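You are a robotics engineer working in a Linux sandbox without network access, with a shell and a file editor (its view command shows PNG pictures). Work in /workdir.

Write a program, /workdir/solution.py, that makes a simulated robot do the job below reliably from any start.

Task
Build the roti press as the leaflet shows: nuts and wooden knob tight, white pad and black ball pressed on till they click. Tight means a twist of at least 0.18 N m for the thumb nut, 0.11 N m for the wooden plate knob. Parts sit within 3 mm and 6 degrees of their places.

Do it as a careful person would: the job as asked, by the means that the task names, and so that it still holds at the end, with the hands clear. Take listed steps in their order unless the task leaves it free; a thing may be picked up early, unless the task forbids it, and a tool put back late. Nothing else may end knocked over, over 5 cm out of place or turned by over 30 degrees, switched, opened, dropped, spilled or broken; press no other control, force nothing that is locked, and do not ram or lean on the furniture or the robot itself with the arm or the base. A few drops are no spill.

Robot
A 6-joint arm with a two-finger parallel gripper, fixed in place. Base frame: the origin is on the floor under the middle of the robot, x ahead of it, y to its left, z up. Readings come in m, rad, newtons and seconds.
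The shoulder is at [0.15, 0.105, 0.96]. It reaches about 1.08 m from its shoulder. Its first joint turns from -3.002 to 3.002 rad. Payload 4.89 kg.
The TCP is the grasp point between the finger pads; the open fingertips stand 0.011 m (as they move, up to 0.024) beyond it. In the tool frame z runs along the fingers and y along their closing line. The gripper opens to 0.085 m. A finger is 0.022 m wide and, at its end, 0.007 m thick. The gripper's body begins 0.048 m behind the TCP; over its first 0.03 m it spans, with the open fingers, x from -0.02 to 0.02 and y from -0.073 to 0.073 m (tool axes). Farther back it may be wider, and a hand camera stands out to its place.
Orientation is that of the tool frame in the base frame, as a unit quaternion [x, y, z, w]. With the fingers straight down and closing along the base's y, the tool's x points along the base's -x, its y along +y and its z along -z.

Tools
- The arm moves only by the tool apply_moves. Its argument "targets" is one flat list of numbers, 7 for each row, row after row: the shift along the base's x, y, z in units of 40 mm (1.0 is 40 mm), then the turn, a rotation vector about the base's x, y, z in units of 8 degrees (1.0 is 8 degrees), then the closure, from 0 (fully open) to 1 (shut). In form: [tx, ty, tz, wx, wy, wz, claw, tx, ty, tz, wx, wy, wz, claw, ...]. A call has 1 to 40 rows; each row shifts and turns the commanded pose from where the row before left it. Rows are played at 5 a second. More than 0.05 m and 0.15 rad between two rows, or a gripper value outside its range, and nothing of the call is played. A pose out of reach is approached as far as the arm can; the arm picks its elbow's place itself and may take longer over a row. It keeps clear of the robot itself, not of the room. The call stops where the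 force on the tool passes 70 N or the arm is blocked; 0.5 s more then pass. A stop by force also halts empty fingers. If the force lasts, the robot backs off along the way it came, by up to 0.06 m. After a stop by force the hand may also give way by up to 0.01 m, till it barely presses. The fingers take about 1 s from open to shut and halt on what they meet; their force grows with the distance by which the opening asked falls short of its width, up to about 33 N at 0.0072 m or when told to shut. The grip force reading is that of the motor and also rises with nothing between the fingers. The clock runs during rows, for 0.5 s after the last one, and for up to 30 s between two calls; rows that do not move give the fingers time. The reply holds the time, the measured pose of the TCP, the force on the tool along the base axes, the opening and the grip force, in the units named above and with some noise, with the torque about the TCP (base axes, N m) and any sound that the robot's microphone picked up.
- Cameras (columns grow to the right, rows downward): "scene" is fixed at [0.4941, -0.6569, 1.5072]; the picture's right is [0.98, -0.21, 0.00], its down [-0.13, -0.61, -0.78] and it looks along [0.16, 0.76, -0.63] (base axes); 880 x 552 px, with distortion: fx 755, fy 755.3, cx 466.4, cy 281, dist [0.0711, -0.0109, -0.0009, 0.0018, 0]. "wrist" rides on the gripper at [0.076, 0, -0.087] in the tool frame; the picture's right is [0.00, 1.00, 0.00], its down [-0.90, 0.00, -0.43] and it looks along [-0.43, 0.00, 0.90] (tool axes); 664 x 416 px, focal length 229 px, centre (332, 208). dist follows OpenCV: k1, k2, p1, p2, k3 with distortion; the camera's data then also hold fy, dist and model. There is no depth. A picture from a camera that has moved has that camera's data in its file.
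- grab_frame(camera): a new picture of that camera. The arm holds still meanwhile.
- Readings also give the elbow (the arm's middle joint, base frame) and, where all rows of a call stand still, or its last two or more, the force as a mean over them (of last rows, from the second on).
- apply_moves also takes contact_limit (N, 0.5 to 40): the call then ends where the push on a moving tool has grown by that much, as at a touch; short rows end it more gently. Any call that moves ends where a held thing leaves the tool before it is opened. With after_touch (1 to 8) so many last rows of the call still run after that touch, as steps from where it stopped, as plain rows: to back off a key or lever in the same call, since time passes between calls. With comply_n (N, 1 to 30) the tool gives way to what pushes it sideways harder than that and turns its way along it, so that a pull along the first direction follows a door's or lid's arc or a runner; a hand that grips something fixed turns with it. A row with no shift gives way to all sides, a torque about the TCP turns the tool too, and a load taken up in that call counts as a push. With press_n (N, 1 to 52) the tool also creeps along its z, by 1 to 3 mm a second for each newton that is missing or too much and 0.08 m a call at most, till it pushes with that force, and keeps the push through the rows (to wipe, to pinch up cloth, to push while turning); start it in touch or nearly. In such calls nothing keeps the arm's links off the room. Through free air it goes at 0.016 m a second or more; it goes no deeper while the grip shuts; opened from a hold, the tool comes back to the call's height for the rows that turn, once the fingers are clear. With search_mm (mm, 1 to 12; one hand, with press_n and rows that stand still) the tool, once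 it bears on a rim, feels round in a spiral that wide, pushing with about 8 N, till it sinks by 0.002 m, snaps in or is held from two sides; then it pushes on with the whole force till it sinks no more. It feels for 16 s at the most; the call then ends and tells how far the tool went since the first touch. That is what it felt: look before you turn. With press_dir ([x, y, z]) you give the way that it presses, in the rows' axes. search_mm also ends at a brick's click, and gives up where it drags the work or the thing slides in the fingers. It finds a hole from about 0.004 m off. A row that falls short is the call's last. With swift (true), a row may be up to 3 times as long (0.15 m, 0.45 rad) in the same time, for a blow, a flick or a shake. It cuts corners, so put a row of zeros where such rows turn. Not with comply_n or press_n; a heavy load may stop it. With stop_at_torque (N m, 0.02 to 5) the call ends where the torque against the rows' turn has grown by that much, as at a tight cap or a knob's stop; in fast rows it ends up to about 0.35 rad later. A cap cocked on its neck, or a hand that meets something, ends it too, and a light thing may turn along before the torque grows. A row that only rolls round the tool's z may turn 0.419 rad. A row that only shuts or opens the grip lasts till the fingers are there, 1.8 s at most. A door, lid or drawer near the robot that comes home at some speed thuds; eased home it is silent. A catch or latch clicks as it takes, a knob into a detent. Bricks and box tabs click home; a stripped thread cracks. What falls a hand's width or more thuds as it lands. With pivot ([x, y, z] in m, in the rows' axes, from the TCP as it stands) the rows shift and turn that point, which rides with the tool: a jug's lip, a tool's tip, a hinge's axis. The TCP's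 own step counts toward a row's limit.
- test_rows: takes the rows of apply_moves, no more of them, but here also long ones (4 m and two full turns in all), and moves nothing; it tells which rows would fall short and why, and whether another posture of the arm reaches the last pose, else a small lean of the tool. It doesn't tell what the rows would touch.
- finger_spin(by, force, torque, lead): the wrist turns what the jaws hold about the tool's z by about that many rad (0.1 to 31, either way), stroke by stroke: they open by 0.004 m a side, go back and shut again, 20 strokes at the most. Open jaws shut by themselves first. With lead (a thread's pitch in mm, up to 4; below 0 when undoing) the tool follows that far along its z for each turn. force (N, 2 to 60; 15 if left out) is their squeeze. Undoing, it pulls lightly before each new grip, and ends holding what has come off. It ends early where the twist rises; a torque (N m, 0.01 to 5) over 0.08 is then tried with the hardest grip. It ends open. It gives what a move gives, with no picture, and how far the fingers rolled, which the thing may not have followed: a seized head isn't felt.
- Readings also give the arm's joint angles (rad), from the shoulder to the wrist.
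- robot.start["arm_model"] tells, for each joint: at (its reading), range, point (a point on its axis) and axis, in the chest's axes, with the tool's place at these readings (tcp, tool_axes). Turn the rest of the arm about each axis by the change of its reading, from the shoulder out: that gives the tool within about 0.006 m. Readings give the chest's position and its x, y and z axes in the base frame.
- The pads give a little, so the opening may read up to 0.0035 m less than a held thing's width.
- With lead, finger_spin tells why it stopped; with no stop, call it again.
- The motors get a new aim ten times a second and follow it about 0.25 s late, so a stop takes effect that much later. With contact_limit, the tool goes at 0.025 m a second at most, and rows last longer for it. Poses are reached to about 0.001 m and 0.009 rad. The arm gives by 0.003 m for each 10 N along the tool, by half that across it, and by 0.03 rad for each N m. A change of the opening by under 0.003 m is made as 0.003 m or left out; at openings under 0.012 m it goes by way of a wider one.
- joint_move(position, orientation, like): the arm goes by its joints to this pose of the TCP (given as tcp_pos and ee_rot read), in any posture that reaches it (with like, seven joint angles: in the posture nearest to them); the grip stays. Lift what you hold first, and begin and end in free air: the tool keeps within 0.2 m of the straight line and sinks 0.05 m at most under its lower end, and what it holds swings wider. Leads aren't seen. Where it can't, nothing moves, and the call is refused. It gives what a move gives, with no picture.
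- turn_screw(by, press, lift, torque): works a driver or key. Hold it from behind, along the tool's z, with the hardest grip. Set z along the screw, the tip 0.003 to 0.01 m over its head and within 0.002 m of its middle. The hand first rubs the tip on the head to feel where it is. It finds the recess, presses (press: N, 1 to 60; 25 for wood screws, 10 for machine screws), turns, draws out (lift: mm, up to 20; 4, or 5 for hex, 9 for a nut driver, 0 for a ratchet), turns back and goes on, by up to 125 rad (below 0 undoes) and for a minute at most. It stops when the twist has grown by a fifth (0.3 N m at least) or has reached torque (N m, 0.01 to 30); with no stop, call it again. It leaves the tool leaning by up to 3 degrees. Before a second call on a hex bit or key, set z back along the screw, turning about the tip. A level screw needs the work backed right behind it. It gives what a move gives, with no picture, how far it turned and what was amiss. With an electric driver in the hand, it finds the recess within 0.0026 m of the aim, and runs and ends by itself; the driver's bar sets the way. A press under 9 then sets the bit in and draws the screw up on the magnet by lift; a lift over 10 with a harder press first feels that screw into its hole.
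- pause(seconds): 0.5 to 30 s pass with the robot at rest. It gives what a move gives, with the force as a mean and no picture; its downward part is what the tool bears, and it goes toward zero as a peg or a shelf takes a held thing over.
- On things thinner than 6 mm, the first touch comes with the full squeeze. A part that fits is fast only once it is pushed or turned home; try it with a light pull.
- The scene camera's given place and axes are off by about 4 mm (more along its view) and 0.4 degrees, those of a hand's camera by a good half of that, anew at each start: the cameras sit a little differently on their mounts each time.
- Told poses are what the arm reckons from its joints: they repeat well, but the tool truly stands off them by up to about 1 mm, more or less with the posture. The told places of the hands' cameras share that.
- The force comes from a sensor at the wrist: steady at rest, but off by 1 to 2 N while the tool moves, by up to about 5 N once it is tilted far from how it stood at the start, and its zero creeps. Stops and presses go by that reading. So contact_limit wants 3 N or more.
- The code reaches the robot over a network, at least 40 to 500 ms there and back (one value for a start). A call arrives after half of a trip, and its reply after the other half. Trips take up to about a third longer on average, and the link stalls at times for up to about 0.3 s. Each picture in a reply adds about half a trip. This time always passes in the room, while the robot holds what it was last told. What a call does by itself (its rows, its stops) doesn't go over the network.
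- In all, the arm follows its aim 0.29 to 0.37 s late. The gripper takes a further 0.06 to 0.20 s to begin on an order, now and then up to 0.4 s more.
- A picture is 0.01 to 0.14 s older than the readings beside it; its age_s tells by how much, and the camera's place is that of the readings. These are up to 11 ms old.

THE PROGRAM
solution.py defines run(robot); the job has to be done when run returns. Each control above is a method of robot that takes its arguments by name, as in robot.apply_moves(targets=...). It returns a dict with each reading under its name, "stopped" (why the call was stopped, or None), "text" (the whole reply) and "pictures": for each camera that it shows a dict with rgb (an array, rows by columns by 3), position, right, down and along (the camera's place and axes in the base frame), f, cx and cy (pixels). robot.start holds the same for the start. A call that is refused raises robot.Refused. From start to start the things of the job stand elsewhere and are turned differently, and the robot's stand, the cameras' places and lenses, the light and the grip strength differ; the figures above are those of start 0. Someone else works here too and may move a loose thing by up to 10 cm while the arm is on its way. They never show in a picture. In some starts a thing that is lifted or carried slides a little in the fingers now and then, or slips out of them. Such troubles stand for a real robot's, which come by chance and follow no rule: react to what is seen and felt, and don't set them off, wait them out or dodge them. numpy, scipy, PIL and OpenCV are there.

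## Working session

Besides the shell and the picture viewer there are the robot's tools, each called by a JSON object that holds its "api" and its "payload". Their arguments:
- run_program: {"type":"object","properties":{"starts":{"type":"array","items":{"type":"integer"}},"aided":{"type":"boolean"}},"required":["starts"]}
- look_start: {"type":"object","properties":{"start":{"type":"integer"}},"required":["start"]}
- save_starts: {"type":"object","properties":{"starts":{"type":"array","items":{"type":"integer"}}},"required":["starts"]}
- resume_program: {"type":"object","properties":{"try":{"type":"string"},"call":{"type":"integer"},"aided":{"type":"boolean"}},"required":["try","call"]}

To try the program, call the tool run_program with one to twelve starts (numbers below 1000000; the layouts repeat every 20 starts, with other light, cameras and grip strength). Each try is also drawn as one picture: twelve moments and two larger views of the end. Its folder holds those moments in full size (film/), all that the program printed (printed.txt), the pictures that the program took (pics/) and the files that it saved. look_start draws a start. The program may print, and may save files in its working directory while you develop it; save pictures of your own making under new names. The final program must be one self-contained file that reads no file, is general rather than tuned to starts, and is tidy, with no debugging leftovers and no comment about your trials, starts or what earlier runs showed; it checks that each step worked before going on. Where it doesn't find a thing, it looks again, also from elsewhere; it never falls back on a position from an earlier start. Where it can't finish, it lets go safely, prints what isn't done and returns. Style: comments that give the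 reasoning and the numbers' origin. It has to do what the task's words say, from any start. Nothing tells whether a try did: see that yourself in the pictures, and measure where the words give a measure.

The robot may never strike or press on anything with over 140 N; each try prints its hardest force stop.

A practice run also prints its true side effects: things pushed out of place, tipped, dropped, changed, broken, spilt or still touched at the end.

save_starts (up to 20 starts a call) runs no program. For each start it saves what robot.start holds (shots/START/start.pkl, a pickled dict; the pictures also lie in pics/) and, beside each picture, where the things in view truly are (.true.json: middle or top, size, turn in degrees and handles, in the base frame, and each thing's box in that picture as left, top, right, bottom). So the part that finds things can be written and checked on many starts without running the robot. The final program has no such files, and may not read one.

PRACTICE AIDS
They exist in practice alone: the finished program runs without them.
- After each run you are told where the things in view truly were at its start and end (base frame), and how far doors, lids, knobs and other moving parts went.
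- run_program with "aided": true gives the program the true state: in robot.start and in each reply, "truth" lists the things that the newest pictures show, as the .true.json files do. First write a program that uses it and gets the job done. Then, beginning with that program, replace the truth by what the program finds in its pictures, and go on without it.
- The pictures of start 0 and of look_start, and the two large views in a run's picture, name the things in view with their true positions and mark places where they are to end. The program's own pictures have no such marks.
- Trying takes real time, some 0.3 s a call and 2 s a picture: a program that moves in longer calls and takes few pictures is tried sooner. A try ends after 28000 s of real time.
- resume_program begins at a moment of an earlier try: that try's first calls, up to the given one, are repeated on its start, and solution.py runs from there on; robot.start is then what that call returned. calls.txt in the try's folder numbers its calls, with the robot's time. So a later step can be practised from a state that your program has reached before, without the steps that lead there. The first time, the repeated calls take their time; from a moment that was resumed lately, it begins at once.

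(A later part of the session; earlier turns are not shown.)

View /workdir/runs/002_start4/film.png

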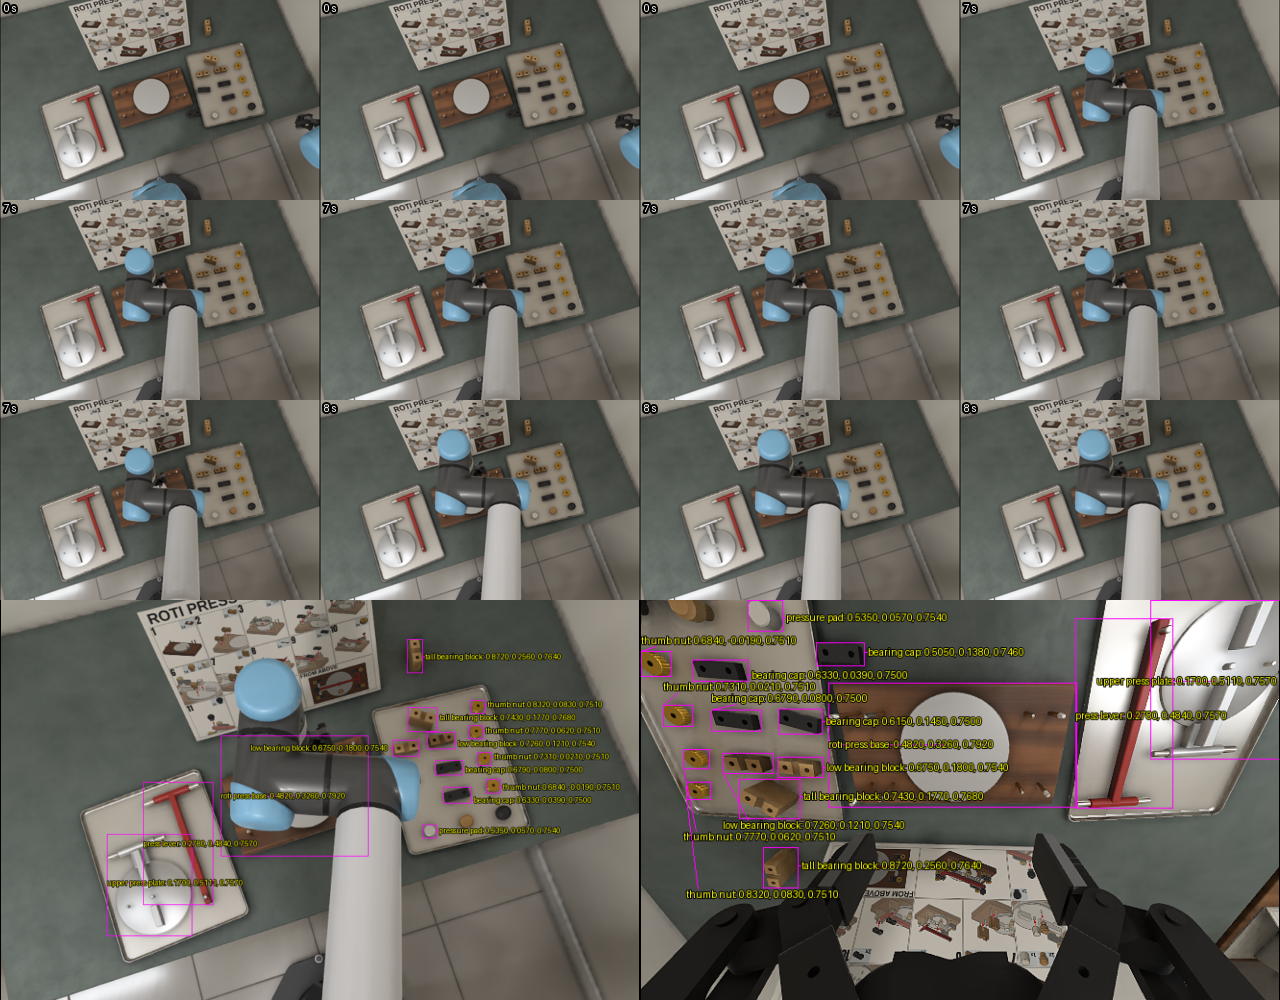

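```bash
cd /workdir; mkdir -p dev; cat > dev/cam.py <<'EOF'
import numpy as np, cv2, json, pickle
np.set_printoptions(precision=4,suppress=True,linewidth=200)
def load(path):
    c=json.load(open(path+'.json')); c['rgb']=cv2.imread(path+'.png')[:,:,::-1].copy(); return c
def KR(c):
    R=np.array([c['right'],c['down'],c['along']],float); u,_,v=np.linalg.svd(R); R=u@v
    K=np.array([[c['f'],0,c['cx']],[0,c.get('fy',c['f']),c['cy']],[0,0,1.]])
    return K,R,np.array(c['position'],float),np.array(c.get('dist',[0]*5),float)
def ray(c,uv):
    K,R,p,d=KR(c)
    n=cv2.undistortPoints(np.array(uv,float).reshape(-1,1,2),K,d).reshape(-1,2)
    return p,np.c_[n,np.ones(len(n))]@R
def onz(c,uv,z):
    p,r=ray(c,uv); return p+r*((z-p[2])/r[:,2])[:,None]
def proj(c,P):
    K,R,p,d=KR(c)
    return cv2.projectPoints((np.array(P,float).reshape(-1,3)-p)@R.T,np.zeros(3),np.zeros(3),K,d)[0].reshape(-1,2)
EOF
python3 -c "
import sys; sys.path.insert(0,'dev')
from cam import *
c=load('shots/4/pics/000_scene')
B=onz(c,[[270,194],[523,123]],0.74);print(B,np.linalg.norm(B[0]-B[1]))
for z in (0.9,0.95,0.98,1.0,1.02,1.05):
    T=onz(c,[[188,17]],z)[0]; print(z,T,(T-B[0])@(B[1]-B[0]))
c=load('shots/0/pics/000_scene')
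B=onz(c,[[390,206],[588,288]],0.74);print(B,np.linalg.norm(B[0]-B[1]))
for z in (0.9,0.95,0.98,1.0,1.02,1.05):
    T=onz(c,[[436,44],[654,105]],z); print(z,T[0],np.linalg.norm(T[0]-T[1]),(T[0]-B[0])@(B[1]-B[0]))
c=load('shots/4/pics/000_scene')
print(onz(c,[[642,305],[693,293]],0.77))
"

```

```text
[[0.4945 0.5932 0.74  ]
 [0.7899 0.2941 0.74  ]] 0.42041144992684176
0.9 [0.637  0.7649 0.9   ] -0.009222276005290412
0.95 [0.6187 0.7321 0.95  ] -0.004825679453491604
0.98 [0.6077 0.7124 0.98  ] -0.0021877215224123535
1.0 [0.6003 0.6992 1.    ] -0.00042908290169286876
1.02 [0.593  0.6861 1.02  ] 0.0013295557190266805
1.05 [0.582  0.6664 1.05  ] 0.003967513650105967
[[0.6032 0.5218 0.74  ]
 [0.8811 0.2176 0.74  ]] 0.41198928002787555
0.9 [0.7562 0.8633 0.9   ] 0.48968610037461335 -0.06138447376078291
0.95 [0.7346 0.7381 0.95  ] 0.4493628048892205 -0.02930625781149952
0.98 [0.7216 0.663  0.98  ] 0.42516882759798474 -0.010059328241929458
1.0 [0.713 0.613 1.   ] 0.4090395094038273 0.0027719581377839983
1.02 [0.7044 0.5629 1.02  ] 0.3929101912096701 0.015603244517497356
1.05 [0.6914 0.4878 1.05  ] 0.3687162139184342 0.034850174087067455
[[ 0.5982  0.0011  0.77  ]
 [ 0.65   -0.0577  0.77  ]]
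```

```bash
cd /workdir; cat > dev/ex.py <<'EOF'
import numpy as np, time, os, pickle, sys
from scipy.spatial.transform import Rotation as Rot
np.set_printoptions(precision=4,suppress=True,linewidth=200)
CAM=np.array([0.076,0,-0.087])
def down(yaw, pitch=0.0):
    return Rot.from_euler('z', yaw) * Rot.from_euler('y', -pitch) * Rot.from_quat([0, 1, 0, 0])
class A:
    def __init__(s, robot):
        s.r = robot; s.last = robot.start; s.claw = 0.0; s.log=[]
    def show(s,tag=''):
        r=s.last
        ex=[l for l in r['text'].split('\n') if not l.startswith(('t:','tcp_pos','ee_rot','contact_force','wrist_torque','gripper_','joint angles','elbow','chest','joints allow'))]
        print(tag,'t',r['t'],'p',r['tcp_pos'],'q',r['ee_rot'],'F',r['contact_force'],'T',r['wrist_torque'],'w',r['gripper_width'],r['gripper_force'],ex)
    def go(s, p, R, still=0, step=0.045, **kw):
        p0 = np.array(s.last['tcp_pos']); R0 = Rot.from_quat(s.last['ee_rot'])
        d = np.array(p) - p0; w = (R * R0.inv()).as_rotvec()
        n = int(max(1, np.ceil(np.linalg.norm(d) / step), np.ceil(np.linalg.norm(w) / 0.14)))
        row = list(d / n / 0.04) + list(np.degrees(w) / n / 8) + [s.claw]
        s.last = s.r.apply_moves(targets=[float(x) for x in row * n+([0]*6+[s.claw])*still], **kw)
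        s.show('go '+str(np.round(p,4)))
        return s.last
    def grip(s,w):
        s.claw=float(np.clip(1-w/0.085,0,1))
        s.last=s.r.apply_moves(targets=[0]*6+[s.claw]); s.show('grip %.4f'%w)
    def pic(s,tag='',cam='wrist'):
        g=s.r.grab_frame(camera=cam); c=g['pictures'][cam]
        s.log.append(dict(tag=tag,cam=c,name=cam,tcp=s.last['tcp_pos'],q=s.last['ee_rot'],w=s.last['gripper_width'],truth=g.get('truth')))
        pickle.dump(s.log,open('log.pkl','wb'))
        return c
    def campose(s,target,dist,yaw,elev):
        """camera at dist from the target, elev = angle from the vertical"""
        R=down(yaw,elev-np.radians(25.5))
        v=np.array([np.cos(yaw)*np.sin(elev),np.sin(yaw)*np.sin(elev),-np.cos(elev)])
        return np.array(target)-dist*v-R.apply(CAM),R
EOF
cat > solution.py <<'EOF'
import sys; sys.path.insert(0,'/workdir/dev')
from ex import *
def run(robot):
    a=A(robot)
    L=np.array([0.4945,0.5932,0.74]); Rr=np.array([0.7899,0.2941,0.74]); b=np.array([0.711,0.703,0]); up=b*0.5+np.array([0,0,0.866])
    a.go([0.5,0.3,1.05],down(0.78))
    for h in (0.15,0.26):
        for u in ((0.2,0.5,0.8) if h<0.2 else (0.8,0.5,0.2)):
            p,R=a.campose(L+(Rr-L)*u+up*h,0.15,0.78,np.radians(60)); a.go(p,R,still=1); a.pic('leaf')
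    a.go([0.48,0.33,1.05],down(0.78))
    def around(tag,T,dist,views):
        for yaw,el in views:
            p,R=a.campose(T,dist,yaw,np.radians(el)); 
            a.go(p,R,still=1); a.pic(tag)
    V=[(0.78,0),(0.78,25),(0.0,25),(-0.7,25),(0.78,25),(1.5,25),(2.2,25)]
    around('base',[0.482,0.326,0.78],0.24,V[:2]+V[2:4]+V[5:6])
    around('baseR',[0.482+0.11*0.719,0.326-0.11*0.695,0.80],0.19,V[:2]+V[2:4]+V[5:6])
    around('baseL',[0.482-0.11*0.719,0.326+0.11*0.695,0.80],0.19,V[:2]+V[2:4]+V[5:6])
    around('plate',[0.19,0.53,0.76],0.17,V[:2]+V[2:3]+V[5:])
    around('lever',[0.33,0.54,0.76],0.17,V[:2]+V[2:3]+V[5:6])
    around('leverend',[0.22,0.42,0.76],0.16,V[:2]+V[5:])
    a.go([0.4,0.3,1.0],down(0.78))
    around('blocks',[0.70,0.15,0.77],0.18,V[:4])
    around('knobs',[0.60,0.0,0.77],0.16,V[:4]+[(0.78,45),(0.78,60)])
    around('nuts',[0.70,0.03,0.76],0.16,V[:2]+[(0.78,45)])
    a.go([0.5,0.0,1.0],down(0.0))
    for w in (0.06,0.04,0.02,0.0):
        a.grip(w); a.pic('grip'); a.pic('grip','scene')
EOF
```

```text
(no output)
```

{"api": "run_program", "payload": {"starts": [4], "aided": true}}

```text
start 4: the program ran to its end; ended at 133 s after 110 calls; force stops 0; side effects: none; picture: runs/003_start4/film.png
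truly, at the start (base frame, m): roti press base middle [0.482, 0.326, 0.792], turned -44.0 degrees; upper press plate middle [0.17, 0.511, 0.757], turned -131.0 degrees; press lever middle [0.278, 0.484, 0.757], turned 49.0 degrees; low bearing block middle [0.675, 0.18, 0.754], turned -52.0 degrees; bearing cap middle [0.505, 0.138, 0.746], turned 132.0 degrees; low bearing block middle [0.726, 0.121, 0.754], turned -50.0 degrees; bearing cap middle [0.633, 0.039, 0.75], turned -48.0 degrees; tall bearing block middle [0.872, 0.256, 0.764], turned 35.0 degrees; bearing cap middle [0.615, 0.145, 0.75], turned -60.0 degrees; tall bearing block middle [0.743, 0.177, 0.768], turned -81.0 degrees; bearing cap middle [0.679, 0.08, 0.75], turned -52.0 degrees; thumb nut middle [0.684, -0.019, 0.751], turned 131.0 degrees; thumb nut middle [0.731, 0.021, 0.751], turned 131.0 degrees; thumb nut middle [0.777, 0.062, 0.751], turned 131.0 degrees; thumb nut middle [0.832, 0.083, 0.751], turned -151.0 degrees; pressure pad middle [0.535, 0.057, 0.754], turned 131.0 degrees
truly, at the end (base frame, m): roti press base middle [0.482, 0.326, 0.792], turned -44.0 degrees; upper press plate middle [0.17, 0.511, 0.757], turned -131.0 degrees; press lever middle [0.278, 0.484, 0.757], turned 49.0 degrees; low bearing block middle [0.675, 0.18, 0.754], turned -52.0 degrees; bearing cap middle [0.505, 0.138, 0.746], turned 132.0 degrees; low bearing block middle [0.726, 0.121, 0.754], turned -50.0 degrees; bearing cap middle [0.633, 0.039, 0.75], turned -48.0 degrees; tall bearing block middle [0.872, 0.256, 0.764], turned 35.0 degrees; bearing cap middle [0.615, 0.145, 0.75], turned -60.0 degrees; tall bearing block middle [0.743, 0.177, 0.768], turned -81.0 degrees; bearing cap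 middle [0.679, 0.08, 0.75], turned -52.0 degrees; thumb nut middle [0.684, -0.019, 0.751], turned 131.0 degrees; thumb nut middle [0.731, 0.021, 0.751], turned 131.0 degrees; thumb nut middle [0.777, 0.062, 0.751], turned 131.0 degrees; thumb nut middle [0.832, 0.083, 0.751], turned -151.0 degrees; pressure pad middle [0.535, 0.057, 0.754], turned 131.0 degrees
-0.002, -0.002] F [-0.2, 0.1, 0.1] T [0.0, 0.01, -0.01] w 0.0853 0.1 []
go [0.6992 0.15   0.8455] t 99.1 p [0.6992, 0.1497, 0.8454] q [-0.001, 1.0, -0.001, -0.004] F [0.1, 0.0, 0.0] T [-0.01, 0.03, 0.01] w 0.0853 0.1 []
go [0.6994 0.1505 0.8455] t 101.4 p [0.6986, 0.1507, 0.8451] q [0.343, 0.939, 0.001, -0.005] F [-0.2, -0.3, 0.1] T [0.05, -0.06, -0.02] w 0.0853 0.1 []
go [0.6221 0.0219 0.8188] t 104.8 p [0.6218, 0.022, 0.8191] q [-0.368, 0.903, -0.081, -0.204] F [0.4, 1.0, 0.9] T [-0.08, 0.01, 0.03] w 0.0853 0.1 []
go [0.6054 0.0054 0.8273] t 106.8 p [0.6061, 0.0054, 0.828] q [-0.38, 0.925, -0.005, -0.006] F [0.1, 0.1, -0.2] T [-0.03, 0.03, -0.01] w 0.0853 0.0 []
go [0.6076 0.     0.8273] t 109.2 p [0.6076, -0.0004, 0.8269] q [0.0, 1.0, 0.001, -0.001] F [0.1, -0.2, 0.1] T [0.04, 0.02, 0.0] w 0.0853 0.1 []
go [ 0.6058 -0.0049  0.8273] t 111.5 p [0.6055, -0.0048, 0.8272] q [0.34, 0.941, 0.002, -0.005] F [0.2, 0.1, 0.1] T [-0.01, 0.03, -0.01] w 0.0853 0.0 []
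go [ 0.5911 -0.0088  0.8265] t 114.9 p [0.5911, -0.0092, 0.8265] q [-0.373, 0.912, 0.064, 0.157] F [0.2, -1.3, 0.0] T [0.18, 0.01, 0.07] w 0.0853 0.1 []
go [ 0.5811 -0.0187  0.8213] t 116.7 p [0.581, -0.019, 0.8214] q [-0.365, 0.883, 0.111, 0.274] F [0.5, -2.2, 0.0] T [0.26, 0.08, 0.19] w 0.0853 0.2 []
go [0.7221 0.0519 0.8088] t 119.5 p [0.7219, 0.052, 0.8084] q [-0.367, 0.904, -0.081, -0.204] F [0.2, 0.6, 0.2] T [-0.11, 0.0, 0.02] w 0.0853 0.1 []
go [0.7054 0.0354 0.8173] t 121.4 p [0.7059, 0.0354, 0.8177] q [-0.381, 0.924, -0.005, -0.003] F [0.1, 0.2, -0.1] T [-0.04, 0.03, 0.0] w 0.0853 0.0 []
go [0.6911 0.0212 0.8165] t 123.2 p [0.6906, 0.0213, 0.8158] q [-0.375, 0.911, 0.065, 0.157] F [0.3, -1.1, -0.2] T [0.18, 0.05, 0.07] w 0.0853 0.0 []
go [0.5 0.  1. ] t 125.6 p [0.5006, 0.0008, 0.9995] q [0.0, 1.0, 0.0, 0.002] F [0.6, -0.3, -0.6] T [0.05, 0.09, -0.02] w 0.0853 0.0 []
grip 0.0600 t 127.0 p [0.5007, 0.0005, 1.0] q [0.0, 1.0, 0.0, 0.001] F [0.5, -0.3, -0.3] T [0.05, 0.08, -0.01] w 0.0605 0.1 ['mean force: [0.48, -0.32, -0.43]']
grip 0.0400 t 128.8 p [0.5007, 0.0005, 1.0] q [0.0, 1.0, 0.0, 0.001] F [0.3, -0.4, -0.4] T [0.06, 0.05, -0.02] w 0.0403 0.0 ['mean force: [0.48, -0.28, -0.41]']
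grip 0.0200 t 130.6 p [0.5007, 0.0005, 1.0] q [0.0, 1.0, 0.0, 0.001] F [0.6, -0.5, -0.5] T [0.09, 0.1, -0.02] w 0.0204 0.0 ['mean force: [0.52, -0.27, -0.41]']
grip 0.0000 t 132.4 p [0.5007, 0.0005, 1.0] q [0.0, 1.0, 0.0, 0.001] F [0.6, -0.3, -0.4] T [0.05, 0.1, -0.02] w 0.0 26.3 ['mean force: [0.53, -0.26, -0.41]']
```

```bash
cd /workdir; python3 -c "
import pickle,cv2,numpy as np
L=pickle.load(open('runs/003_start4/log.pkl','rb'))
print([(i,l['tag']) for i,l in enumerate(L)])
def im(i): return L[i]['cam']['rgb'][::-1,::-1,::-1]
cr=lambda i: cv2.resize(im(i)[130:416,170:494],None,fx=2,fy=2,interpolation=cv2.INTER_CUBIC)
cv2.imwrite('v/a.png',np.vstack([np.hstack([cr(5),cr(4),cr(3)]),np.hstack([cr(0),cr(1),cr(2)])]))
"
```

```text
[(0, 'leaf'), (1, 'leaf'), (2, 'leaf'), (3, 'leaf'), (4, 'leaf'), (5, 'leaf'), (6, 'base'), (7, 'base'), (8, 'base'), (9, 'base'), (10, 'base'), (11, 'baseR'), (12, 'baseR'), (13, 'baseR'), (14, 'baseR'), (15, 'baseR'), (16, 'baseL'), (17, 'baseL'), (18, 'baseL'), (19, 'baseL'), (20, 'baseL'), (21, 'plate'), (22, 'plate'), (23, 'plate'), (24, 'plate'), (25, 'plate'), (26, 'lever'), (27, 'lever'), (28, 'lever'), (29, 'lever'), (30, 'leverend'), (31, 'leverend'), (32, 'leverend'), (33, 'leverend'), (34, 'blocks'), (35, 'blocks'), (36, 'blocks'), (37, 'blocks'), (38, 'knobs'), (39, 'knobs'), (40, 'knobs'), (41, 'knobs'), (42, 'knobs'), (43, 'knobs'), (44, 'nuts'), (45, 'nuts'), (46, 'nuts'), (47, 'grip'), (48, 'grip'), (49, 'grip'), (50, 'grip'), (51, 'grip'), (52, 'grip'), (53, 'grip'), (54, 'grip')]
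```

View /workdir/v/a.png

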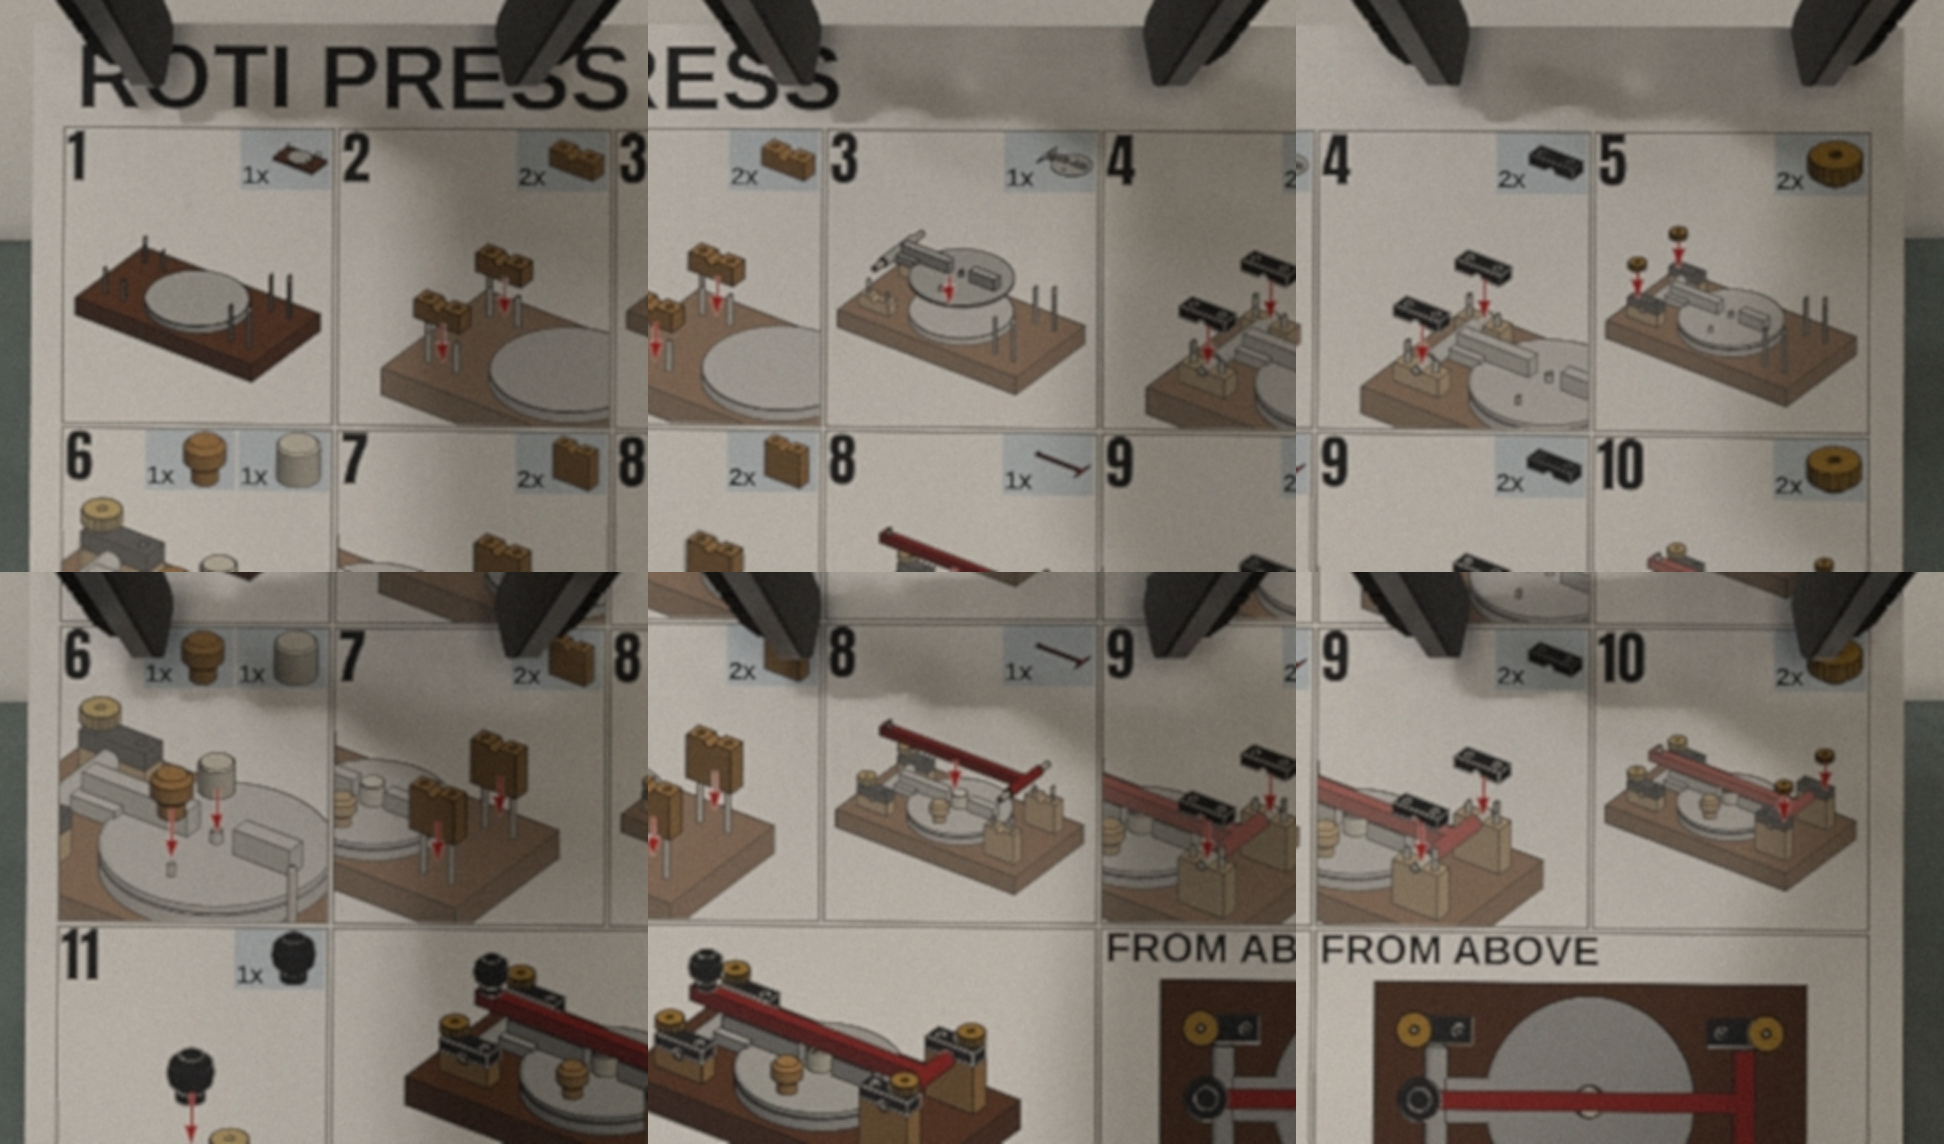

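```bash
cd /workdir; cat > dev/mont.py <<'EOF'
import pickle,cv2,numpy as np,sys
def mont(ims,cols,out,scale=1.0,labels=None):
    ims=[cv2.resize(np.ascontiguousarray(i),None,fx=scale,fy=scale,interpolation=cv2.INTER_CUBIC if scale>1 else cv2.INTER_AREA) for i in ims]
    h=max(i.shape[0] for i in ims); w=max(i.shape[1] for i in ims)
    rows=(len(ims)+cols-1)//cols
    M=np.zeros((rows*h,cols*w,3),np.uint8)
    for k,i in enumerate(ims):
        y,x=k//cols*h,k%cols*w
        M[y:y+i.shape[0],x:x+i.shape[1]]=i[:,:,::-1]
        if labels: cv2.putText(M,str(labels[k]),(x+3,y+14),0,0.5,(0,255,255),1)
    cv2.imwrite(out,M)
EOF
python3 -c "
import sys; sys.path.insert(0,'dev')
from mont import *
L=pickle.load(open('runs/003_start4/log.pkl','rb'))
I=[6,7,12,14,17,20]
mont([L[i]['cam']['rgb'][60:310,132:532] for i in I],2,'v/a.png',2,I)
I=[21,22,25,27,31,33]
mont([L[i]['cam']['rgb'][60:310,132:532] for i in I],2,'v/b.png',2,I)
I=[34,35,39,43,44,46]
mont([L[i]['cam']['rgb'][60:310,132:532] for i in I],2,'v/c.png',2,I)
"
```

```text
(no output)
```

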